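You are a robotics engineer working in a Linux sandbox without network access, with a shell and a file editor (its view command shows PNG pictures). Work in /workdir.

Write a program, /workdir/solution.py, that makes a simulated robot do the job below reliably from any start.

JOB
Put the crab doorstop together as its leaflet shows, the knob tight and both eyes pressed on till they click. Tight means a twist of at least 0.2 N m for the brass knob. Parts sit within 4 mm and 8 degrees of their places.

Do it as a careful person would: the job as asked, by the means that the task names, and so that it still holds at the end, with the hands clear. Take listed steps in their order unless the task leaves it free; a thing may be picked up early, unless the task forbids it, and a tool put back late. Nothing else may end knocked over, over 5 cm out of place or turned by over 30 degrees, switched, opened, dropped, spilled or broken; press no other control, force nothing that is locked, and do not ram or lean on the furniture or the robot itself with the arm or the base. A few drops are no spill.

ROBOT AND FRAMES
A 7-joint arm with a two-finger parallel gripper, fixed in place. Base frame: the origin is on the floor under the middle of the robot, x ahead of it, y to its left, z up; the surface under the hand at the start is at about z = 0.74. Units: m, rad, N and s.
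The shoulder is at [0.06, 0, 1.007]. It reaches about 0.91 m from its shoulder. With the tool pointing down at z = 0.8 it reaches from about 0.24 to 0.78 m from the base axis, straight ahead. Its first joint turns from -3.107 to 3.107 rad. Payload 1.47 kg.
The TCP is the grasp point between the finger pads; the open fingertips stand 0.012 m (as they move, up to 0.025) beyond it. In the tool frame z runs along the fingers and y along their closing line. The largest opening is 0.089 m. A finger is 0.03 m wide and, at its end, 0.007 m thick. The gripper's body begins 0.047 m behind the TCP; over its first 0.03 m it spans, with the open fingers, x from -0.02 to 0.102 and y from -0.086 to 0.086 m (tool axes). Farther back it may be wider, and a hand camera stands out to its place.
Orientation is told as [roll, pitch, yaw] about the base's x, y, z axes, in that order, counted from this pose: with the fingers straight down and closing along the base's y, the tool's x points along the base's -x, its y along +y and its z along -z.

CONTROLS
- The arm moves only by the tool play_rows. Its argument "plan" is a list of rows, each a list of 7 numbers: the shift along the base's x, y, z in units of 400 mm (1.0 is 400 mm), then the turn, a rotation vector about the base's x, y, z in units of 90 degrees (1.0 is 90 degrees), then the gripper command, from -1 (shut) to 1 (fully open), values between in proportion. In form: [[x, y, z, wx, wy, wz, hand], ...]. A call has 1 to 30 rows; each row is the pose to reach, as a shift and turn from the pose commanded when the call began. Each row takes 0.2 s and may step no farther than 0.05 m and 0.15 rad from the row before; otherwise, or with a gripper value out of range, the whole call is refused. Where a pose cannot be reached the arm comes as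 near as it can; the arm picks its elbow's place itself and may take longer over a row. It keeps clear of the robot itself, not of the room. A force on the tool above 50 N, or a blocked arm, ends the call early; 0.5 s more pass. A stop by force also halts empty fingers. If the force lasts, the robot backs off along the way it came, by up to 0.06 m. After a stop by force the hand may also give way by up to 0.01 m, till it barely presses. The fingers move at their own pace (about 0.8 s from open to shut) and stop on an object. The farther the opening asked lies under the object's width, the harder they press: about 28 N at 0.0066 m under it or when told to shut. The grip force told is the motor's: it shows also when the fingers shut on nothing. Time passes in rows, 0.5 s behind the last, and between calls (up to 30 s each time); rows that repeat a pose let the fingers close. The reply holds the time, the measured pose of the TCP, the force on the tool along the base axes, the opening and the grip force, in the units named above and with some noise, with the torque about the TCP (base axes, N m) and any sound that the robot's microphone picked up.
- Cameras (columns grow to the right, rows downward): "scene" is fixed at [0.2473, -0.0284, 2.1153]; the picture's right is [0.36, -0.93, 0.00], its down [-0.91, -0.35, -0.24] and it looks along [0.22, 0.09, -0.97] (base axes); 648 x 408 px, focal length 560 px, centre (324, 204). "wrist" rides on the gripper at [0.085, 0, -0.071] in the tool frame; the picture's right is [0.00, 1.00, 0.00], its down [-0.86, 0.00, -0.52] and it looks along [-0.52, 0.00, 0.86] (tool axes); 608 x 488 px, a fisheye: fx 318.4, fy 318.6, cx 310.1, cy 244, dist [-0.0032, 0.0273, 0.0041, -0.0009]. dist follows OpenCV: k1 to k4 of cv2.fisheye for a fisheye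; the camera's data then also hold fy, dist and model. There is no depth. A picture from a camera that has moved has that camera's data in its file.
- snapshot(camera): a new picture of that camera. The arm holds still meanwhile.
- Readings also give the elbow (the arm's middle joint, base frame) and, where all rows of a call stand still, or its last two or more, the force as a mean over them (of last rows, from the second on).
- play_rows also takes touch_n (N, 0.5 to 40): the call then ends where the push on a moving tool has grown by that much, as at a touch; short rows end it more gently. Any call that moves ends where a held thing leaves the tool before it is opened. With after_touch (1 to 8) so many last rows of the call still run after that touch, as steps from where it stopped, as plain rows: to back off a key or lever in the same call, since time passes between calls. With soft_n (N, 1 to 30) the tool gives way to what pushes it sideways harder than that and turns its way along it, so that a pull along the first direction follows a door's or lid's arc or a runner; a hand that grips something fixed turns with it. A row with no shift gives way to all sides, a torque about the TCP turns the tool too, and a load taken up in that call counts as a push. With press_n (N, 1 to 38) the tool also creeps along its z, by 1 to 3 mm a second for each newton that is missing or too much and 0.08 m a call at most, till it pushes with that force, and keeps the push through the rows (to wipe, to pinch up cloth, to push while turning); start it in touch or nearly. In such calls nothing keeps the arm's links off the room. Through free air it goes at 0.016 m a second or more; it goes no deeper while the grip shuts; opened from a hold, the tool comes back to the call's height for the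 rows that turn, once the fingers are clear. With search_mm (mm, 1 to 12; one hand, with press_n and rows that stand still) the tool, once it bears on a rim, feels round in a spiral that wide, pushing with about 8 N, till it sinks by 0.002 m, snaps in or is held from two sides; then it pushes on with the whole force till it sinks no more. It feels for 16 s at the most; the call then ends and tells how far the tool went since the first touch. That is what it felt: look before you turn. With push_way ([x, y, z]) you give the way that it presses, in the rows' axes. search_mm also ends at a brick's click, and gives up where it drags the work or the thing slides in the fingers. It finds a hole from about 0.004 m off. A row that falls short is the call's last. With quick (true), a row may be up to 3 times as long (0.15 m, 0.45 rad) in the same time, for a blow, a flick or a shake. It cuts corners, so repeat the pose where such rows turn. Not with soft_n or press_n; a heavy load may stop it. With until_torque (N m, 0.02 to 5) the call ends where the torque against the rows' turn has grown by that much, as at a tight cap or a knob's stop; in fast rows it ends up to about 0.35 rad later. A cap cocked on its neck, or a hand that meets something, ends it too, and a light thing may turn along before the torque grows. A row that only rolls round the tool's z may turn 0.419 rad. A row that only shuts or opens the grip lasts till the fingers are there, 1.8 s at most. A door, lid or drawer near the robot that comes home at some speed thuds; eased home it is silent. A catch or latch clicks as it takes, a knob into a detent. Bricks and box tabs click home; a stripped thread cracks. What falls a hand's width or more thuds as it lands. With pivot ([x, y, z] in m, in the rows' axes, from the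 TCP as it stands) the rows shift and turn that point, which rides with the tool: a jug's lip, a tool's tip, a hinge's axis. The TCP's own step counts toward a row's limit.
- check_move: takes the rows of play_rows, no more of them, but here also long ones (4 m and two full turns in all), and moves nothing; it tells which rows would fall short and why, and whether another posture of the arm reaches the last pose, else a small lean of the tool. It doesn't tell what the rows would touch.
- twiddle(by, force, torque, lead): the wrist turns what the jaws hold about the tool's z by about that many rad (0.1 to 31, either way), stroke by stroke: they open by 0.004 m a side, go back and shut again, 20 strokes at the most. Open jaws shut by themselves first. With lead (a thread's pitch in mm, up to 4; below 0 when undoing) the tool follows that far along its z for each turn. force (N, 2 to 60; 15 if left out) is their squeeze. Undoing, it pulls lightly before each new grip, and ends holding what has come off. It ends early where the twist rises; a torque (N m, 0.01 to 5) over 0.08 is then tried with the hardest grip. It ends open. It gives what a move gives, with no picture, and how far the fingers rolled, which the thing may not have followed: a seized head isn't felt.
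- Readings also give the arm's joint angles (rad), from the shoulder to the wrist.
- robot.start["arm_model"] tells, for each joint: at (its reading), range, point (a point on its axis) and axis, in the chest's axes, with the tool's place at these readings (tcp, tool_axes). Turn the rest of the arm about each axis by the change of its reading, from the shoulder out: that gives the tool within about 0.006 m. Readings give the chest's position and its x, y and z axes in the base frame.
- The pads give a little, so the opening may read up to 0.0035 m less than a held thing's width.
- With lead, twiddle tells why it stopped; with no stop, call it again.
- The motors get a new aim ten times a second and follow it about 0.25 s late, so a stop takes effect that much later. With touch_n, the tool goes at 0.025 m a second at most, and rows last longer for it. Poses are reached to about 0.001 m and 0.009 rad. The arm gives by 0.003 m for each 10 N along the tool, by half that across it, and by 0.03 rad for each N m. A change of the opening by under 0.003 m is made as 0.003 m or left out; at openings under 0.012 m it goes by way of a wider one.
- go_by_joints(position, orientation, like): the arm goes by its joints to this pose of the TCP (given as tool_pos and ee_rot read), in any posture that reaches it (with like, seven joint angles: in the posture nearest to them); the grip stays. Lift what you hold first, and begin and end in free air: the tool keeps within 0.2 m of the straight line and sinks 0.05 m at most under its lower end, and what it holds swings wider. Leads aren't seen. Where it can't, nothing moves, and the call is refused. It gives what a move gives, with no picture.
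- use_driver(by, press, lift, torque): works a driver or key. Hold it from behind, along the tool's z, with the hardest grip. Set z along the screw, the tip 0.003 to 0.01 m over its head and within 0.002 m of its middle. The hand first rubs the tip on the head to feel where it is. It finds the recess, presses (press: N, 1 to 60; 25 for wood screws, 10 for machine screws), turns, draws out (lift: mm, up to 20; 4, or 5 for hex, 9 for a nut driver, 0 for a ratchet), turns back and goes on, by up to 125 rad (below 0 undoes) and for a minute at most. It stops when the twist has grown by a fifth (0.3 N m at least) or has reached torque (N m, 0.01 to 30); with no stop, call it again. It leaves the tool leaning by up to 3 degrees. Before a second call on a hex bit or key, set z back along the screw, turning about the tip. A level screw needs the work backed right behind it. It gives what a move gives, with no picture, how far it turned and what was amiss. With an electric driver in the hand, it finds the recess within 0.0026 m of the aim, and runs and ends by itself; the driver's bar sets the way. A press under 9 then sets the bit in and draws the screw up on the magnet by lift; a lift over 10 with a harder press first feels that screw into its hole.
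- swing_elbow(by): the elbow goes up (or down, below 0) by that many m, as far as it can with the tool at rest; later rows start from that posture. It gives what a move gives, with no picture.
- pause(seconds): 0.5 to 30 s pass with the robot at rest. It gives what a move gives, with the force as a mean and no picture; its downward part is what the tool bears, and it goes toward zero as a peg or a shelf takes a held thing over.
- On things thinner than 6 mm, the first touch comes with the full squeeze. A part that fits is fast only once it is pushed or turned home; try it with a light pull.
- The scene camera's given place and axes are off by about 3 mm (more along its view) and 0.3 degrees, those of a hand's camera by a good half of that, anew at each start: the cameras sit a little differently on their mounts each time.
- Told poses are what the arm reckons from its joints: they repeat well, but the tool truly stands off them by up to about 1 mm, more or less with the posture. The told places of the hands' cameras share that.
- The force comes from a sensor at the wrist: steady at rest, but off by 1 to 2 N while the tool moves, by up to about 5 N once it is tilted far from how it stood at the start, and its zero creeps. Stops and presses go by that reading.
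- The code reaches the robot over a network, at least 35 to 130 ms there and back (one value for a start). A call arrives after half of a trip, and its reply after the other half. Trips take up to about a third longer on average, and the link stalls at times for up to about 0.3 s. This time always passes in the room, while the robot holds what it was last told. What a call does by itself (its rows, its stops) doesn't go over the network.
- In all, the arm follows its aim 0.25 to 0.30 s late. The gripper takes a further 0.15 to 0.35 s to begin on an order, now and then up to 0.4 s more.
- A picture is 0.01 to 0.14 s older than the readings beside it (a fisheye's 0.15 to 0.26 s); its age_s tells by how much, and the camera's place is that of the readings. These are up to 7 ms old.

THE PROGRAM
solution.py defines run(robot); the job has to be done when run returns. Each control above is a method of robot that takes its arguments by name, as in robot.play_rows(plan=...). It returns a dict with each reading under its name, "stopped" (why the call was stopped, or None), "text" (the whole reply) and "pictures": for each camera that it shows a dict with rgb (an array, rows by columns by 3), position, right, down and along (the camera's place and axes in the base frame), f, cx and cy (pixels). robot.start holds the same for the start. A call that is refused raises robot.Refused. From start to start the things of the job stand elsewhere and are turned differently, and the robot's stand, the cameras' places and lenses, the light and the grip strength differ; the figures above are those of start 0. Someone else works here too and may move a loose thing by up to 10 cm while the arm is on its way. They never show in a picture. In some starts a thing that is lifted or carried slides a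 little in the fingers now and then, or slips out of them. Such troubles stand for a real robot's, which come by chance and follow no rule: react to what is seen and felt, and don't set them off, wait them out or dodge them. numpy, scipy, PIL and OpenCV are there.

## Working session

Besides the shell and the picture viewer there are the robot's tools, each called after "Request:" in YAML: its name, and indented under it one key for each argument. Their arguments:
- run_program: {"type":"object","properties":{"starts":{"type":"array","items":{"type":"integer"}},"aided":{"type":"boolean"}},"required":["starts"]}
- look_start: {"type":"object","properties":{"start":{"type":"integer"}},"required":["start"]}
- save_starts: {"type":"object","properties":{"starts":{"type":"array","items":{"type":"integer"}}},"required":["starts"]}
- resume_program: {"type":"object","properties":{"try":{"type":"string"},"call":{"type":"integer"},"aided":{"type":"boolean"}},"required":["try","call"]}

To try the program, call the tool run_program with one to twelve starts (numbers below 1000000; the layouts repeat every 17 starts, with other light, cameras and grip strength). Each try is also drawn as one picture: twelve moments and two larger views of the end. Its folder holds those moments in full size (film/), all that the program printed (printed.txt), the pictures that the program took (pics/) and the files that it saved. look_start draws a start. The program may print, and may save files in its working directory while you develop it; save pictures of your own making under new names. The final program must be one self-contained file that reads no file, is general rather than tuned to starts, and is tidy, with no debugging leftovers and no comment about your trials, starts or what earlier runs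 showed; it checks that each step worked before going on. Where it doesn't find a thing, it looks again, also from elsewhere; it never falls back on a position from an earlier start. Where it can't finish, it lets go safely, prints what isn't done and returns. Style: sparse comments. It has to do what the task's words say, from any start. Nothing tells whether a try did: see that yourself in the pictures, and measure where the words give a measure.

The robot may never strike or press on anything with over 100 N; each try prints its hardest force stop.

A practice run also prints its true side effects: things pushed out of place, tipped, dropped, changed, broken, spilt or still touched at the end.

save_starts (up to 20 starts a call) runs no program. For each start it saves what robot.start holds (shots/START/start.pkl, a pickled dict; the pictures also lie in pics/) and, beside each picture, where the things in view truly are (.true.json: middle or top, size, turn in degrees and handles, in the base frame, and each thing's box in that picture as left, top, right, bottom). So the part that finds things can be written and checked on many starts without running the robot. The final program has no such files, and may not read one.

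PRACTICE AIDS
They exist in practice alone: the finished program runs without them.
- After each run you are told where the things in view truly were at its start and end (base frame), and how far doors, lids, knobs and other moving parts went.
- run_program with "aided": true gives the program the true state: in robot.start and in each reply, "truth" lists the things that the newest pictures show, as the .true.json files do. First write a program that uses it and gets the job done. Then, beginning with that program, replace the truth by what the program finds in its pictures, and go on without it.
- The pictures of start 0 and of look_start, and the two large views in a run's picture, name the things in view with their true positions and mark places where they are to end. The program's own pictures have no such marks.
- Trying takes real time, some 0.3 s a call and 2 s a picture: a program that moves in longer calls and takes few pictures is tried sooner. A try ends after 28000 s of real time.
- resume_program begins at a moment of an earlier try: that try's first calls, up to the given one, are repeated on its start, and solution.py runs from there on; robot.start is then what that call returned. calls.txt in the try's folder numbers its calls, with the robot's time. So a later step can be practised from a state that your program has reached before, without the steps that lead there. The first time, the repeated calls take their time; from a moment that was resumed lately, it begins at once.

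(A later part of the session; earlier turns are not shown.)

```bash
cd /workdir; cat src/b_see.py
```

```text
# ---------------------------------------------------------------- seeing

# log(red / green) and log(blue / green), less those of the table's wood
COLOURS = {'wood': (0.03, -0.05), 'belly': (-0.145, 0.17), 'paper': (-0.22, 0.36), 'shell': (-0.32, -0.15),
           'knob': (0.07, -0.75), 'leg': (-0.62, 0.75), 'paddle': (0.42, -0.55), 'pincer': (0.8, 0.17),
           'teal': (-0.8, 0.2), 'eye': (9, 9)}
GLOSSY = {'paddle': (0.34, -0.1), 'pincer': (0.45, 0.2), 'shell': (-0.28, 0.02)}
LABEL = {name: k for k, name in enumerate(COLOURS)}
LOOKS_AS_BIG_AS = {'leg': 1500, 'paddle': 1800, 'pincer': 2500, 'shell': 14000, 'knob': 800, 'eye': 280}
GRIPPER_ROW = 432


def log_colour(rgb):
    level = np.log(cv2.GaussianBlur(rgb.astype(np.float32), (0, 0), 0.8) + 6)
    return np.dstack([level[..., 0] - level[..., 1], level[..., 2] - level[..., 1], level[..., 1]])


class View:
    """One picture of the wrist camera."""

    def __init__(self, picture, gap, wood, mount_error):
        self.rgb = picture['rgb']
        self.told = np.eye(4)
        axes = np.array([picture['right'], picture['down'], picture['along']], float).T
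        self.told[:3, :3] = Rotation.from_matrix(axes).as_matrix()
        self.told[:3, 3] = np.array(picture['position']) * 1000 - (0, 0, TABLE)
        self.frame = self.told @ mount_error
        self.tool = self.told @ inv(CAMERA_MOUNT)
        self.fingers = hand(self.tool, gap)[0]
        self.load = []
        self.focal = np.array([picture['f'], picture['fy']])
        self.centre = np.array([picture['cx'], picture['cy']])
        self.bend = np.r_[picture['dist'][::-1], 1]
        self.size = np.array(self.rgb.shape[1::-1])
        colour = log_colour(self.rgb)
        chroma = colour[..., :2] - wood
        misfit = [((chroma - c) ** 2).sum(-1) for c in np.float32([*COLOURS.values(), *GLOSSY.values()])]
        self.labels = np.array([LABEL[name] for name in (*COLOURS, *GLOSSY)])[np.argmin(misfit, 0)]
        woody = colour[..., 2][self.labels == LABEL['wood']]
        level = np.percentile(woody if woody.size > 2000 else colour[..., 2], 70)
        self.dark = dark = level - colour[..., 2]
        grey = np.isin(self.labels, (LABEL['belly'], LABEL['paper']))
        self.labels[(grey & (dark > 0.6)) | ((self.labels == LABEL['wood']) & (dark > 0.8))] = LABEL['eye']
        self.image = cv2.GaussianBlur(self.rgb.astype(np.float32), (0, 0), 0.6) * np.float32(110 / np.exp(level))

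    @property
    def eye(self):
        return self.frame[:3, 3]

    def project(self, points):
        local = (points - self.eye) @ self.frame[:3, :3]
        side = np.hypot(local[..., 0], local[..., 1]) + 1e-9
        angle = np.arctan2(side, local[..., 2])
        return local[..., :2] * (angle * np.polyval(self.bend, angle ** 2) / side)[..., None] * self.focal + self.centre

    def unproject(self, pixels, height):
        flat = (np.asarray(pixels, float) - self.centre) / self.focal
        angle = radius = norm(flat, axis=-1, keepdims=True) + 1e-9
        for _ in range(8):
            angle = radius / np.polyval(self.bend, angle ** 2)
        ray = np.concatenate([flat * np.sin(angle) / radius, np.cos(angle)], -1) @ self.frame[:3, :3].T
        return self.eye + ray * (height - self.eye[2]) / np.minimum(ray[..., 2:], -1e-3)

    def within(self, pixels, border=4):
        return ((pixels > border).all(-1) & (pixels[..., 0] < self.size[0] - 1 - border)
                & (pixels[..., 1] < GRIPPER_ROW) & (norm(pixels - self.centre, axis=-1) < 340))

    def lookup(self, layer, pixels):
        index = np.clip(pixels.round().astype(int), 0, self.size - 1)
        return layer[index[..., 1], index[..., 0]]

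    def silhouette(self, things, origin=(0, 0), size=None):
        mask = np.zeros((self.size if size is None else size)[::-1], np.uint8)
        for thing in things:
            for corners in [thing.shape.cloud] if thing.kind == 'leaflet' else thing.shape.corners:
                pixels = np.int32((self.project(moved(thing.pose, corners)) - origin) * 8)
                cv2.fillConvexPoly(mask, cv2.convexHull(pixels), 1, shift=3)
        return mask

    def hidden(self, points, things, margin):
        hidden = np.zeros(len(points), bool)
        rays = points - self.eye
        length = norm(rays, axis=1)
        for thing in things:
            to_middle = thing.middle - self.eye
            along = np.clip(rays @ to_middle / length ** 2, 0, 1)
            near = ~hidden & (norm(rays * along[:, None] - to_middle, axis=1) < thing.shape.radius + 2)
            if near.any():
                back = inv(thing.pose)
                hidden[near] = thing.shape.hides(moved(back, points[near]), moved(back, self.eye), margin)
        return hidden

    def edges(self, thing, others):
        """The ends of the thing's edges that show here, in its own frame."""
        shape = thing.shape
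        sight = moved(inv(thing.pose), self.eye) - shape.ends.mean(1)
        facing = (shape.faces @ (sight / norm(sight, axis=1)[:, None])[..., None])[..., 0]
        ends = shape.ends[np.where(shape.smooth, facing.prod(1) < 0,
                                   (facing.max(1) > 0.05) & (abs(facing).min(1) > 0.06))]
        pixels = self.project(moved(thing.pose, ends))
        ends = ends[self.within(pixels).all(1) & (norm(pixels[:, 0] - pixels[:, 1], axis=1) > 1.5)]
        probes = moved(thing.pose, np.array([[0.8, 0.2], [0.2, 0.8]]) @ ends).reshape(-1, 3)
        hidden = self.hidden(probes, [thing], -0.2) | self.hidden(probes, [self.fingers, *others], 0.6)
        return ends[~hidden.reshape(-1, 2).any(1)]

    def across(self, ends):
        """Unit normals and lengths of edges, in the picture."""
        pixels = self.project(ends)
        way = pixels[:, 1] - pixels[:, 0]
        length = norm(way, axis=1) + 1e-9
        return way[:, ::-1] * (-1, 1) / length[:, None], length

    def measure(self, ends, reach):
        """Where the picture has each edge, within reach pixels: point, normal, weight, offset."""
        normal, length = self.across(ends)
        t = np.linspace(0.15, 0.85, 5)
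        pixels = self.project(np.c_[1 - t, t] @ ends)
        steps = np.arange(-reach - 1, reach + 1.01, 0.25)
        grid = np.float32(pixels[:, :, None] + normal[:, None, None] * steps[:, None]).reshape(-1, len(steps), 2)
        profile = cv2.remap(self.image, grid, None, cv2.INTER_CUBIC, borderMode=cv2.BORDER_REPLICATE)
        profile = profile.reshape(len(ends), len(t), -1, 3).mean(1)
        slope, steps = norm(profile[:, 4:] - profile[:, :-4], axis=2), steps[3:-3]
        before, here, after = slope[:, :-2], slope[:, 1:-1], slope[:, 2:]
        merit = ((here > before) & (here >= after)) * here * np.exp(-0.5 * (steps / (0.8 * reach)) ** 2)
        best = np.arange(len(ends)), merit.argmax(1)
        a, b, c = before[best], here[best], after[best]
        found = merit[best] > 2
        offset = steps[best[1]] + found * 0.125 * (a - c) / np.minimum(a - 2 * b + c, -1e-6)
        weight = found * np.sqrt(np.minimum(length, 12) / 12) * b / (b + 8)
        return pixels[:, 2] + normal * offset[:, None], normal, weight, np.where(found & (b > 3), offset, 99)

    def structure(self):
        dx, dy = (cv2.Sobel(self.image, cv2.CV_32F, k, 1 - k) / 8 for k in (1, 0))
        return cv2.GaussianBlur(np.dstack([(dx * dx).sum(2), (dx * dy).sum(2), (dy * dy).sum(2)]), (0, 0), 1.3)

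    def shows(self, thing, others):
        """The share of the thing's edges that are there, and of its outline that has its colour."""
        ends = self.edges(thing, others)
        if len(ends) < 6:
            return 0.0, 0.0
        edges = np.mean(abs(self.measure(moved(thing.pose, ends), 2)[3]) < 1.1)
        inside = np.argwhere(cv2.erode(self.silhouette([thing])[:GRIPPER_ROW], np.ones((3, 3))))[:, ::-1]
        inside = inside[::len(inside) // 300 + 1]
        inside = inside[~self.hidden(self.unproject(inside, thing.middle[2]), [self.fingers, *others], 1)]
        colour = np.mean(self.lookup(self.labels, inside) == LABEL.get(thing.kind, 0)) if len(inside) else 0.0
        return float(edges), float(colour)


def fit(views, thing, others, place, spread, reaches, guess=None):
    """Least squares on edges. place(x) gives the thing's pose in each view; spread is x's prior."""
    x = np.zeros(len(spread)) if guess is None else guess
    for reach in reaches:
        seen = []
        for k, (view, frame) in enumerate(zip(views, place(x))):
            ends = view.edges(thing.at(frame), others)
            if len(ends):
                seen.append((k, ends.mean(1), *view.measure(moved(frame, ends), reach)[:3]))
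        if not seen:
            break

        def errors(y):
            frames = place(y)
            return np.concatenate([((views[k].project(moved(frames[k], points)) - pixels) * normal).sum(1) * weight
                                   for k, points, pixels, normal, weight in seen]) / 0.25

        error = errors(x)
        slope = np.array([(errors(x + step) - error) / 0.01 for step in np.eye(len(x)) * 0.01]).T
        change = np.zeros(len(x))
        for _ in range(8):
            trust = 1 / (1 + ((error + slope @ change) / max(1, reach / 2)) ** 2)
            change = -np.linalg.solve((slope.T * trust) @ slope + np.diag(spread ** -2.0),
                                      (slope.T * trust) @ error + x / spread ** 2)
        x = x + change
    return x


def search(view, thing, others, about, spread):
    """The offset, in the frame about, that brings the thing's edges best onto the picture's."""
    ends = moved(thing.pose, view.edges(thing, others))
    best = np.zeros((1, 6))
    if len(ends) < 6:
        return best[0]
    ends = ends[::len(ends) // 120 + 1]
    nx, ny = view.across(ends)[0].T
    points = moved(inv(about), ends.mean(1))
    draws = np.random.default_rng(0).normal(size=(1500, 6))
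    for scale in (1, 0.3, 0.1):
        offsets = np.vstack([best, np.resize(best, draws.shape) + draws * spread * scale])
        frames = about @ poses(offsets)
        pixels = view.project(points @ frames[:, :3, :3].transpose(0, 2, 1) + frames[:, None, :3, 3])
        xx, xy, yy = np.moveaxis(view.lookup(view.structure, pixels), -1, 0)
        across = np.maximum(xx * nx ** 2 + 2 * xy * nx * ny + yy * ny ** 2, 0)
        strength = np.maximum(np.sqrt(across) - np.sqrt(np.maximum(xx + yy - across, 0)), 0)
        merit = (strength / (strength + 4)).mean(1) - 0.004 * ((offsets / spread) ** 2).sum(1)
        best = offsets[np.argsort(-merit)[:10]]
    return best[0]


def locate(view, thing, others, spread, about=None):
    """The thing, at the pose near its present one that matches the picture."""
    spread = np.array(spread, float)
    if about is None:
        about = pose(*thing.middle, rz=heading(thing.pose))
    local = inv(about) @ thing.pose

    def place(x):
        return [about @ pose(*x) @ local]

    guess = search(view, thing, others, about, spread)
    return thing.at(place(fit([view], thing, others, place, spread, (4, 2.5, 1.5, 1.5), guess))[0])


def recognise(view, thing, others, spreads, about=None):
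    """The thing as this picture has it, sought ever more widely; None if it is not there."""
    merit, best = 0.5, None
    for spread in spreads:
        found = locate(view, thing, others, spread, about)
        edges, colour = view.shows(found, others)
        if colour > 0.35 and edges > merit + 0.08:
            merit, best = edges, found
        if merit > 0.75:
            break
    return best


def match(view, mask, thing, pixel, reach):
    """Slides the thing's silhouette over a mask, about a pixel: the best score and its pose."""
    frame = pose(*(view.unproject(pixel, thing.middle[2]) - thing.middle)) @ thing.pose
    thing = thing.at(frame)
    outline = view.project(moved(frame, np.vstack(thing.shape.corners)))
    origin = np.floor(outline.min(0)).astype(int) - 6
    size = np.ceil(outline.max(0)).astype(int) + 7 - origin
    inner = view.silhouette([thing], origin, size)
    border = cv2.dilate(inner, np.ones((9, 9))) - cv2.dilate(inner, np.ones((3, 3)))
    template = np.float32(inner / inner.sum() - 0.7 * border / border.sum())
    shift = np.float32([[1, 0, reach - origin[0]], [0, 1, reach - origin[1]]])
    scores = cv2.matchTemplate(cv2.warpAffine(mask, shift, tuple(size + 2 * reach)), template, cv2.TM_CCORR)
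    _, score, _, corner = cv2.minMaxLoc(scores)
    pixel = pixel + np.array(corner) - reach
    return score, pixel, pose(*(view.unproject(pixel, thing.middle[2]) - thing.middle)) @ frame


def spot(view, kind, rest, others):
    """Every thing of this kind that a picture from above shows in this resting pose, with its score."""
    covered = cv2.dilate(view.silhouette([view.fingers, *view.load]), np.ones((13, 13)))
    covered |= view.silhouette([t for t in others if t.kind in (kind, 'leaflet') or kind == 'eye'])
    mask = np.float32((view.labels == LABEL[kind]) & (covered == 0))
    mask[GRIPPER_ROW:] = 0
    shape = shape_of(kind)
    guesses = [Thing(kind, pose(rz=yaw) @ rest) for yaw in ([0] if kind in ROUND else range(0, 360, 10))]
    left = cv2.morphologyEx(np.uint8(mask), cv2.MORPH_OPEN, np.ones((4, 4)))
    found = []
    for _ in range(25):
        count, blobs, stats, centres = cv2.connectedComponentsWithStats(left)
        if count < 2:
            break
        k = 1 + stats[1:, cv2.CC_STAT_AREA].argmax()
        blob, pixel = blobs == k, centres[k]
        left[blob] = 0
        where = view.unproject(pixel, 15)
        radius = shape.radius * view.focal[0] / norm(where - view.eye)
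        if not on_bench(where) or not 0.06 < blob.sum() / radius ** 2 < 4:
            continue
        for reach in (0.5, 0.15):
            tried = sorted((match(view, mask, guess, pixel, int(reach * radius) + 2) for guess in guesses),
                           key=lambda result: -result[0])
            pixel = tried[0][1]
        rivals = []
        for score, _, frame in tried:
            if score > max(0.45, tried[0][0] - 0.2) and all(apart(frame, r)[1] > 60 for _, r in rivals):
                rivals.append((score, frame))
        ranked = []
        for score, frame in rivals[:3]:
            thing = locate(view, Thing(kind, frame), others, (2.5, 2.5, 0.01, 0.01, 0.01, 4))
            edges, colour = view.shows(thing, others)
            ranked.append((min(edges, colour + 0.2) + 0.3 * score, thing))
        merit, thing = max(ranked, key=lambda result: result[0], default=(0, None))
        if merit > 0.82:
            found.append((merit, thing))
            taken = cv2.dilate(view.silhouette([thing]), np.ones((5, 5))) > 0
            mask[taken] = 0
            left[taken] = 0
            if (blob & taken).any():
                left[blob & ~taken] = 1
    return found


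def evidence(view, kind, others):
    """Per pixel: 1 where the kind's colour is not accounted for, -1 where it cannot be, else near 0."""
    alike = view.silhouette([t for t in others if t.kind in (kind, 'leaflet')])
    layer = np.where(view.labels == LABEL[kind], 1.0 - cv2.dilate(alike, np.ones((3, 3))),
                     0.7 * view.silhouette([t for t in others if t.kind != 'board']) - 1)
    blind = cv2.dilate(view.silhouette([view.fingers, *view.load]), np.ones((13, 13))) > 0
    blind |= ~view.within(np.dstack(np.meshgrid(*map(np.arange, view.size))))
    return np.float32(np.where(blind, 0, layer))


def patches(view, kind, others):
    """Where a picture has unaccounted patches of the kind's colour, and how odd they would be for the part."""
    mask = cv2.morphologyEx(np.uint8(evidence(view, kind, others) > 0.5), cv2.MORPH_OPEN, np.ones((4, 4)))
    count, blobs, stats, centres = cv2.connectedComponentsWithStats(mask)
    for k in range(1, count):
        place = view.unproject(centres[k], 15)
        size = stats[k, cv2.CC_STAT_AREA] * (norm(place - view.eye) / view.focal[0]) ** 2 / LOOKS_AS_BIG_AS[kind]
        if on_bench(place) and 0.1 < size < 4:
            paleness = max(0, 1.3 - np.median(view.dark[blobs == k])) if kind == 'eye' else 0
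            yield place, abs(math.log(size)) + 5 * paleness


def likely_poses(views, layers, kind, near):
    """Poses in which a part near this place would show its colour where the pictures have it."""
    def support(places):
        return np.mean([view.lookup(layer, view.project(places)) for view, layer in zip(views, layers)], 0)

    def score(frames):
        placed = points @ frames[:, :3, :3].transpose(0, 2, 1) + frames[:, None, :3, 3]
        return support(placed).mean(1) + 0.05 * np.minimum(placed[..., 2].min(1) + 1, 0)

    shape, rng = shape_of(kind), np.random.default_rng(0)
    reach = shape.radius + 16
    room = np.mgrid[-reach:reach:3, -reach:reach:3, 2:80:3].reshape(3, -1).T + (*near[:2], 0)
    room = room[support(room) > 0.6]
    if len(room) < 10:
        return
    points = shape.middle + rng.uniform(-1, 1, (60000, 3)) * np.ptp(shape.cloud, axis=0) / 2
    points = points[abs(shape.distance(points) + 1) < 0.6][:150]
    centre = points.mean(0)
    families = [(np.array([pose(rz=yaw) @ rest for yaw in range(0, 360, 10)]), np.array([1, 1, 0, 0, 0, 1]), 2)
                for rest in RESTS[kind]]
    families.append((poses(np.c_[np.zeros((5000, 3)), Rotation.random(5000, 0).as_rotvec() / DEG]), np.ones(6), 8))
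    for frames, free, count in families:
        frames[:, :3, 3] += (room.mean(0) - frames[:, :3, :3] @ centre - frames[:, :3, 3]) * free[:3]
        frames = frames[np.argsort(-score(frames))[:6 * count]]
        for scale in (6, 6, 4, 4, 3, 3, 2, 2, 1, 1):
            steps = np.vstack([np.zeros(6), rng.normal(size=(40, 6))]) * free * scale * (1, 1, 1, 2, 2, 2)
            trials = np.array([nudged(frame, centre, steps) for frame in frames])
            frames = trials[np.arange(len(frames)), score(trials.reshape(-1, 4, 4)).reshape(len(frames), -1).argmax(1)]
        rivals = []
        for frame in frames[np.argsort(-score(frames))]:
            possible = kind != 'shell' or tilt(frame) < 60
            if possible and len(rivals) < count and all(unlike(kind, frame, rival) for rival in rivals):
                rivals.append(frame)
                yield frame, free


def seek(views, kind, near, others):
    """A part that lies about in any way, from several pictures of it; None if it is not there."""
    def overlap(view, layer, thing):
        inside = view.silhouette([thing]) > 0
        around = cv2.dilate(np.uint8(inside), np.ones((15, 15))) > inside
        hits = (layer[inside] > 0.5).sum()
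        return hits / (hits + 1 - layer[inside].clip(max=0).sum() + (layer[around] > 0.5).sum())

    def bore(view, thing):
        """The knob's outline is much the same either way up, but its dark bore tells."""
        if kind != 'knob' or moved(inv(thing.pose), view.eye)[2] > -60:
            return 0
        darkness = view.lookup(view.dark, view.project(moved(thing.pose, np.vstack([(0, 0, 0), ring(7, 7, 0)]))))
        return 0.25 if darkness[0] > np.median(darkness) + 0.4 else -0.25

    def settle(frame, free):
        def place(x):
            return [nudged(frame, centre, x[None])[0]] * len(views)

        x = fit(views, Thing(kind, frame), others, place, free * (3, 3, 3, 6, 6, 6) + 0.01, (6, 4, 2.5, 1.5, 1.5))
        thing = Thing(kind, place(x)[0])
        merit = np.mean([view.shows(thing, others)[0] + overlap(view, layer, thing) + bore(view, thing)
                         for view, layer in zip(views, layers)])
        return merit / 2 + 0.02 * (free.sum() < 6), thing

    layers = [cv2.GaussianBlur(evidence(view, kind, others), (0, 0), 1.0) for view in views]
    centre, rng = shape_of(kind).middle, np.random.default_rng(0)
    ranked = [settle(frame, free) for frame, free in likely_poses(views, layers, kind, near)]
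    for count in (3, 2, 1):
        ranked = sorted(ranked, key=lambda result: -result[0])[:count]
        for k, (_, thing) in enumerate(ranked):
            starts = nudged(thing.pose, centre, rng.normal(size=(5, 6)) * (1.5, 1.5, 3, 5, 5, 3))
            ranked[k] = max([ranked[k]] + [settle(start, np.ones(6)) for start in starts], key=lambda result: result[0])
    if not ranked or ranked[0][0] < 0.72:
        return None
    return rested(ranked[0][1])


def on_bench(point):
    return 250 < point[0] < 950 and -420 < point[1] < 475


class Ground:
    """A chart of where the table is bare or bears only known things."""
    CELL = 4
    SPOTS = np.moveaxis(np.mgrid[300:900:CELL, -440:520:CELL, 0:1], 0, -1)[:, :, 0]

    def __init__(self, views, things):
        known = np.zeros(self.SPOTS.shape[:2], bool)
        for view in views:
            covered = cv2.dilate(view.silhouette(things), np.ones((9, 9))) > 0
            pixels = view.project(self.SPOTS)
            known |= view.within(pixels) & view.lookup(covered | (view.labels == LABEL['wood']), pixels)
        self.known = cv2.medianBlur(np.uint8(known), 3)

    def cells(self, points):
        return ((points[..., :2] - self.SPOTS[0, 0, :2]) / self.CELL).round().astype(np.int32)

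    def lookup(self, chart, points):
        cells = np.clip(self.cells(points), 0, np.array(chart.shape) - 1)
        return chart[cells[..., 0], cells[..., 1]]

    def gaps(self, things):
        """A chart of the distance to these things and to unknown ground."""
        free = self.known.copy()
        free[[0, -1]] = free[:, [0, -1]] = 0
        for thing in things:
            for corners in thing.shape.corners:
                cv2.fillConvexPoly(free, cv2.convexHull(self.cells(moved(thing.pose, corners))[:, ::-1]), 0)
        return cv2.distanceTransform(free, cv2.DIST_L2, 5) * self.CELL


def find_leaflet(views):
    """The leaflet's stand, from the line where paper meets wood."""
    points = []
    for view in views:
        paper = cv2.morphologyEx(np.uint8(view.labels == LABEL['paper']), cv2.MORPH_OPEN, np.ones((5, 5)))
        rim = cv2.dilate(paper, np.ones((3, 3))) > paper
        rim &= cv2.dilate(np.uint8(view.labels == LABEL['wood']), np.ones((7, 7))) > 0
        pixels = np.argwhere(rim)[:, ::-1]
        points.append(view.unproject(pixels[view.within(pixels)], 0))
    points = np.vstack(points)
    points = points[(abs(points[:, 0] - 800) < 300) & (abs(points[:, 1]) < 450)]
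    best = np.zeros((0, 3)), None
    for yaw in np.arange(-40, 40, 0.5):
        local = moved(pose(rz=-yaw), points)
        counts, stops = np.histogram(local[:, 0], np.arange(300, 1300, 1.5))
        line = local[abs(local[:, 0] - stops[np.convolve(counts, np.ones(3), 'same').argmax()] - 0.75) < 2.5]
        if len(line) > len(best[0]):
            best = line, yaw
    line, yaw = best
    if len(line) < 150:
        return None
    return Thing('leaflet', pose(rz=yaw) @ pose(np.median(line[:, 0]), np.percentile(line[:, 1], (2, 98)).mean()))


def racked(part):
    return part.kind in LIMBS and tilt(part.pose) < 5 and abs(part.pose[2, 3] - RAIL) < 2.5


def find_boards(limbs, views, others):
    """The peg boards under these limbs. Where end pins are empty, the board's own edges decide."""
    boards = []
    while limbs:
        hubs = moved(inv(limbs[0].pose), [limb.pose[:3, 3] for limb in limbs])
        row = (abs(hubs[:, 0]) < 6 + 0.15 * abs(hubs[:, 1])) & (abs(hubs[:, 1]) < 4.4 * PIN_PITCH)
        group = [limb for limb, inside in zip(limbs, row) if inside]
        limbs = [limb for limb, inside in zip(limbs, row) if not inside]
        pins = (hubs[row, 1] / PIN_PITCH).round()
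        hubs = np.array([limb.pose[:3, 3] for limb in group])
        way = np.mean([limb.pose[:3, 0] for limb in group], 0) + 0.3 * np.cross((pins - pins.mean()) @ hubs, (0, 0, 1)) / 35
        frame = pose(*hubs.mean(0)[:2], rz=math.atan2(way[1], way[0]) / DEG)
        options = [Thing('board', frame @ pose(y=(middle - pins.mean()) * PIN_PITCH))
                   for middle in np.arange(pins.max() - 2, pins.min() + 3)]
        view = min(views, key=lambda v: norm(v.eye - frame[:3, 3]))
        boards += sorted(options, key=lambda board: -view.shows(board, others)[0])[:1]
    return boards


def calibrate(views, belly):
    """The error of the camera's mounting, and the belly's pose, from views all round the belly."""
    def place(x):
        frame = belly.pose @ pose(x[6], x[7], rz=x[8])
        return [view.frame @ inv(view.told @ pose(*x[:6])) @ pose(*slack) @ frame
                for view, slack in zip(views, x[9:].reshape(-1, 3))]

    def errors(x):
        now = [view.project(moved(frame, marks)) for view, frame in zip(views, place(x))]
        return np.r_[np.ravel(now) - np.ravel(pixels), x / spread]

    spread = np.r_[2, 2, 3, 0.3, 0.3, 0.3, 5, 5, 3, np.full(3 * len(views), 0.3)]
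    marks = ring(80, 56, PLATE, 8)
    pixels = [view.project(moved(locate(view, belly, [], (4, 4, 2, 0.2, 0.2, 2)).pose, marks)) for view in views]
    x = least_squares(errors, np.zeros(len(spread)), loss='soft_l1').x
    x = fit(views, belly, [], place, spread, (4, 3, 2, 1.5, 1.5), x)
    return pose(*x[:6]), belly.pose @ pose(x[6], x[7], rz=x[8])
```

```bash
cd /workdir; sed -n 1,330p src/e_job.py
```

```text
# ---------------------------------------------------------------- the job

STEPS = LIMB_SEATS + [('shell', SHELL_SEAT), ('knob', KNOB_SEAT)] + [('eye', seat) for seat in EYE_SEATS]
ORDER = ['leg', 'paddle', 'pincer', 'shell', 'knob', 'eye']
NAMES = {'leg': 'walking leg', 'paddle': 'swimming paddle', 'pincer': 'pincer', 'shell': 'carapace',
         'knob': 'brass knob', 'eye': 'eye', 'belly': 'belly'}
# How far above its seat a part first meets its peg, stud or pin, and how high it may come to rest on it.
ENTRY = {'leg': 13, 'paddle': 13, 'pincer': 13, 'shell': 40, 'knob': 15, 'eye': 8}
LANDING = {'leg': 2, 'paddle': 2, 'pincer': 2, 'shell': 2, 'knob': 10, 'eye': 4.5}
KNOB_TORQUE = 0.3

# How widely a pose is sought: x, y, z and the three turns.
ON_TABLE = [(2.5, 2.5, 0.3, 0.1, 0.1, 2), (5, 5, 4, 3, 6, 5)]
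IN_HAND = [(1, 0.5, 0.5, 0.2, 0.2, 0.4), (5, 0.5, 5, 0.4, 8, 0.4), (8, 0.5, 8, 0.4, 20, 0.4)]
IN_PINCH = [(2, 1.5, 1.5, 2, 2, 3), (5, 2, 5, 6, 15, 8)]
ON_SEAT = [(1, 1, 1, 1.5, 1.5, 2), (4, 4, 5, 5, 5, 5)]
CRAB = [(1.5, 1.5, 0.4, 0.01, 0.01, 1), (6, 6, 0.4, 0.01, 0.01, 5)]


def lookout(x, y, z=335.0):
    """The tool pose that puts the camera here, looking straight down."""
    return pose(x, y, z, rz=-90) @ pose(rx=180) @ inv(CAMERA_MOUNT)


LOOKOUTS = [lookout(586, y) for y in (-200, 40, 280)]
MORE_LOOKOUTS = [lookout(*place) for place in ((680, 240, 290), (690, 0, 300), (680, -230, 290),
                                               (480, -120, 300), (480, 130, 300), (560, 380, 300))]


class Bench:
    """What is known of the things on the table, and the looking that finds it out."""

    def __init__(self, robot):
        self.arm = Arm(robot)
        self.wood = self.ground = None
        self.mount_error = np.eye(4)
        self.belly = self.leaflet = None
        self.held = self.in_hand = self.hold = None
        self.parts, self.boards, self.lost = [], [], []

    def things(self, *without):
        every = [self.belly, self.leaflet, *self.boards, *self.parts]
        return [t for t in every if t and t is not self.held and t not in without]

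    def loose(self):
        return [part for part in self.parts if part.seat is None and part is not self.held]

    def fitted(self):
        return [part for part in self.parts if part.seat is not None]

    def missing(self, *kinds):
        return sum(kind in kinds for kind, _ in STEPS) - sum(part.kind in kinds for part in self.parts)

    def lose(self, part):
        if part in self.parts:
            self.parts.remove(part)
            self.lost.append(part)

    def moving(self, tool):
        """The hand and its load with the tool at this pose."""
        if self.held:
            return hand(tool, self.hold.width) + [self.held.at(tool @ self.in_hand)]
        return hand(tool, self.arm.opening)

    def travel(self, tool):
        """Up, across and down."""
        if self.arm.contorted() and not self.held and tool is not HOME:
            self.travel(HOME)
            self.arm.unfold()
        start = self.arm.aim
        for height in (125, 150, 180, 220, 260):
            top = [raised(end, max(0, height - end[2, 3])) for end in (start, tool)]
            across = between(*top)
            if all(clearance(self.moving(row), self.things(), 8) >= 8 for row in across):
                break
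        up = between(start, top[0], 30) if top[0][2, 3] > start[2, 3] else []
        down = between(top[1], tool, 30) if top[1][2, 3] > tool[2, 3] else []
        self.arm.follow([drawn_in(row) for row in up + across + down])

    def look(self, tool=None):
        if tool is not None:
            self.travel(tool)
        self.arm.rest(0.8)
        picture = self.arm.robot.snapshot(camera='wrist')['pictures']['wrist']
        if self.wood is None:
            self.wood = np.median(log_colour(picture['rgb'])[60:290, 150:460, :2], (0, 1))
        view = View(picture, self.arm.gap, self.wood, self.mount_error)
        if self.held:
            view.load = [self.held.at(view.tool @ self.in_hand)]
        return view

    def look_round(self, place, height):
        """Three close pictures of a place, from different sides."""
        views = []
        for yaw in (70, 180, 290):
            tool = drawn_in(pose(*place[:2], height, rz=yaw + bearing(pose(*place))) @ pose(40) @ FINGERS_DOWN)
            while clearance(hand(tool, FULL_OPENING), self.things(), 10) < 10:
                tool = pose(-10) @ tool
            views.append(self.look(tool))
        return views

    def begin(self):
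        """Finds the belly, calibrates the camera on it and finds the parts."""
        views = []
        for tool in LOOKOUTS + MORE_LOOKOUTS:
            views.append(self.look(tool))
            if len(views) >= len(LOOKOUTS):
                self.leaflet = find_leaflet(views)
                bellies = [hit for view in views for hit in spot(view, 'belly', pose(), self.things())]
                if bellies:
                    break
        else:
            raise Trouble('the belly is nowhere to be seen')
        belly = max(bellies, key=lambda hit: hit[0])[1]
        close = self.look_round(belly.middle, 112)
        error, belly.pose = calibrate(views + close, belly)
        for view in views + close:
            view.frame = view.told @ error
        if any(view.shows(belly, [])[0] < 0.6 for view in close):
            raise Trouble('the belly has moved')
        self.mount_error, self.belly = error, belly
        self.find_parts(views)

    def survey(self):
        views = [self.look(tool) for tool in LOOKOUTS]
        self.leaflet = find_leaflet(views) or self.leaflet
        self.find_crab(views)
        for part in [part for part in self.loose() if not self.still_there(part, views)]:
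            self.lose(part)
        self.find_parts(views)

    def still_there(self, part, views):
        for view in sorted(views, key=lambda view: norm(view.eye - part.middle))[:2]:
            others = self.things(part) + view.load
            edges, colour = view.shows(locate(view, part, others, (1, 1, 0.01, 0.01, 0.01, 0.5)), others)
            if edges > 0.6 and colour > 0.5:
                return True
        return False

    def find_crab(self, views):
        anchor = self.anchor()
        try:
            self.track_crab(min(views, key=lambda view: norm(view.eye - self.belly.middle)))
        except Trouble:
            hits = [hit for view in views for hit in spot(view, anchor.kind, pose(z=anchor.pose[2, 3]), [])]
            if not hits:
                raise
            self.put_crab(max(hits, key=lambda hit: hit[0])[1].pose @ inv(anchor.pose))
        view = min(views, key=lambda view: norm(view.eye - self.belly.middle))
        for part in self.fitted():
            edges, colour = view.shows(part, self.things(part) + view.load)
            if 0 < edges < 0.5 and colour < 0.3:
                self.lose(part)

    def find_parts(self, views):
        """Looks for the parts that are not accounted for, from more places if need be."""
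        as_laid_out = ORDER if self.ground is None else LIMBS if self.missing(*LIMBS) > 2 else ()
        fresh, searched = views, []
        for tool in MORE_LOOKOUTS + [None]:
            for kind in as_laid_out:
                self.find_laid_out(kind, fresh)
            if self.ground and not self.held:
                for kind in ORDER:
                    self.find_strays(kind, fresh, searched)
            if not self.missing(*ORDER) or self.held or tool is None:
                break
            fresh = [self.look(tool)]
            views = views + fresh
        limbs = [part for part in self.loose()
                 if racked(part) and all(board.distance(part.pose[:3, 3]) > 4 for board in self.boards)]
        boards = find_boards(limbs, views, self.parts)
        self.boards = boards + [board for board in self.boards if clearance([board], boards) > 0]
        if self.ground is None or not self.missing(*ORDER):
            self.ground, self.lost = Ground(views, self.things(self.leaflet)), []

    def find_laid_out(self, kind, views):
        """Finds limbs on their boards, and other parts that stand on the table."""
        rest = pose(z=RAIL if kind in LIMBS else 0)
        hits = [(merit - norm(thing.middle - view.eye) / 2000, thing) for view in views if self.missing(kind)
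                for merit, thing in spot(view, kind, rest, self.things(*self.boards))]
        for _, thing in sorted(hits, key=lambda hit: -hit[0]):
            twin = any(norm(thing.middle - other.middle) < 10 for other in self.things())
            if self.missing(kind) and not twin and clearance([thing], self.things(*self.boards)) > -3:
                self.parts.append(thing)

    def find_strays(self, kind, views, searched):
        """Takes a close look at the likeliest patches of a missing part's colour."""
        last_seen = [part.middle for part in self.lost if part.kind == kind] or [self.belly.middle]
        leads = [(oddness + min(norm((place - at)[:2]) for at in last_seen) / 100
                  + 2 * (not self.ground.lookup(self.ground.known, place)), place)
                 for view in views if self.missing(kind) for place, oddness in patches(view, kind, self.things())]
        for doubt, place in sorted(leads, key=lambda lead: lead[0]):
            new = all(norm(place - at) > 35 for other, at in searched if other == kind)
            if self.missing(kind) and new and doubt < 5 and len(searched) < 6:
                thing = seek(self.look_round(place, 135), kind, place, self.things())
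                if thing:
                    self.parts.append(thing)
                else:
                    searched.append((kind, place))

    def anchor(self):
        """The part by which the crab is best seen."""
        return next((part for part in self.fitted() if part.kind == 'shell'), self.belly)

    def put_crab(self, change):
        for part in [self.belly, *self.fitted()]:
            part.pose = change @ part.pose

    def track_crab(self, view):
        anchor = self.anchor()
        level = anchor.at(raised(levelled(anchor.pose), 0 if anchor is self.belly else SHELL_SEAT[2, 3]))
        found = recognise(view, level, self.things(anchor) + view.load, CRAB)
        if not found:
            raise Trouble('the crab is not where it was')
        self.put_crab(found.pose @ inv(anchor.pose))

    def check_hold(self):
        if self.arm.gap < 3:
            raise Trouble(f'the {NAMES[self.held.kind]} has slipped from the fingers')

    def track_held(self, view):
        """Measures how the part sits in the fingers."""
        self.check_hold()
        spreads = IN_HAND if self.hold in grips(self.held.kind) else IN_PINCH
        found = recognise(view, view.load[0], [], spreads, view.tool @ pose(z=10))
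        if not found:
            raise Trouble(f'the {NAMES[self.held.kind]} cannot be made out in the fingers')
        self.held.pose, self.in_hand, view.load = found.pose, inv(view.tool) @ found.pose, [found]


class Job(Bench):
    def open_steps(self):
        return [(kind, seat) for kind, seat in STEPS if not any(part.seat is seat for part in self.parts)]

    # ------------------------------------------------------------ handling

    def in_the_way(self, part, frame, grip):
        """What keeps the hand from getting at the part, at this pose, with this grip."""
        tool = frame @ grip.pose
        fingers, bodies = zip(*(hand(backed(tool, back), grip.opening) for back in (0, 25, 55)))
        return (other for other in self.things(part) if clearance(fingers, [other], 0.5) < 0.5
                or clearance(bodies, [other], 5) < 5 or other.distance(wrist(tool)) < 70)

    def fits(self, part, frame, grip):
        return grip.handy(frame) and in_reach(frame @ grip.pose) and not any(self.in_the_way(part, frame, grip))

    def pick(self, part, grip):
        name = NAMES[part.kind]
        self.arm.opening = grip.opening
        clear = 55 if part.kind in LIMBS else 42
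        view = self.look(backed(part.pose @ grip.pose, clear))
        found = recognise(view, part, self.things(part), ON_TABLE[:1 if part.kind in ROUND else 2])
        if not found:
            self.lose(part)
            raise Trouble(f'the {name} is not where it was')
        part.pose = found.pose
        tool = part.pose @ grip.pose
        self.arm.steer(backed(tool, clear - 6))
        met = self.arm.feel(tool, 6, 5) and apart(self.arm.tool, tool)[0] > 3
        if not met:
            self.arm.grip(0)
        if met or abs(self.arm.gap - grip.width) > 2.5 + grip.width / 20:
            self.release(grip)
            self.lose(part)
            raise Trouble(f'the fingers did not get the {name}')
        self.held, self.hold = part, grip
        self.in_hand = inv(self.arm.tool) @ part.pose
        self.in_hand[1, 3] = inv(grip.pose)[1, 3]
        if part is not self.belly:
            self.lift(12)

    def lift(self, height):
        """Lifts the held part, or lets it go if it is caught."""
        start = self.arm.aim
        if not self.arm.lift(height, 5):
            self.check_hold()
            self.arm.feel(start, 8)
            name = NAMES[self.held.kind]
            self.let_go()
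            raise Trouble(f'the {name} is caught')

    def release(self, grip):
        self.arm.grip(grip.opening)
        self.arm.move(drawn_in(backed(self.arm.aim, 40)), 15)

    def let_go(self):
        self.held.pose = self.arm.tool @ self.in_hand
        self.held = None
        self.release(self.hold)

    def set_down(self, frame):
        """Lays the held part on the table."""
        view = self.look(raised(frame @ inv(self.in_hand), 25))
        self.check_hold()
        with contextlib.suppress(Trouble):
            self.track_held(view)
        self.arm.steer(raised(frame @ inv(self.in_hand), 12))
        self.arm.feel(raised(frame @ inv(self.in_hand), -2), 3, 2)
        self.check_hold()
        part = self.held
        self.let_go()
        part.pose = frame

    # ------------------------------------------------------------ making room

    def footprint(self, frame):
        """Per open limb seat, with the belly at this pose: the limb there and the hand that brings it."""
        return [(kind, [Thing(kind, frame @ seat), *hand(frame @ seat @ grips(kind)[0].pose, 23)])
                for kind, seat in self.open_steps() if kind in LIMBS]

    def room(self, frame, thing):
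        """The gap between a thing and what is still to be built on the belly at this pose."""
        stage = ORDER.index(thing.kind) if racked(thing) else len(ORDER)
        built = [t for kind, group in self.footprint(frame) if ORDER.index(kind) <= stage for t in group]
        return clearance(built + [self.belly.at(frame)], [thing], 10)

    def within_reach(self, frame):
        """Whether the arm reaches every open limb seat with the belly at this pose."""
        return all(any(in_reach(pose(4) @ frame @ seat @ grip.pose)
                       and clearance(hand(frame @ seat @ grip.pose, grip.opening), [self.belly.at(frame)]) > 0.5
                       for grip in grips(kind)) for kind, seat in self.open_steps() if kind in LIMBS)

    def best_belly_place(self):
        movable = [part for part in self.loose() if not racked(part)]
        fixed = self.things(self.belly, *self.fitted(), *movable)
        margin = 0.5 if self.fitted() else 3
        if all(self.room(self.belly.pose, t) > margin for t in fixed) and self.within_reach(self.belly.pose):
            return self.belly.pose
```

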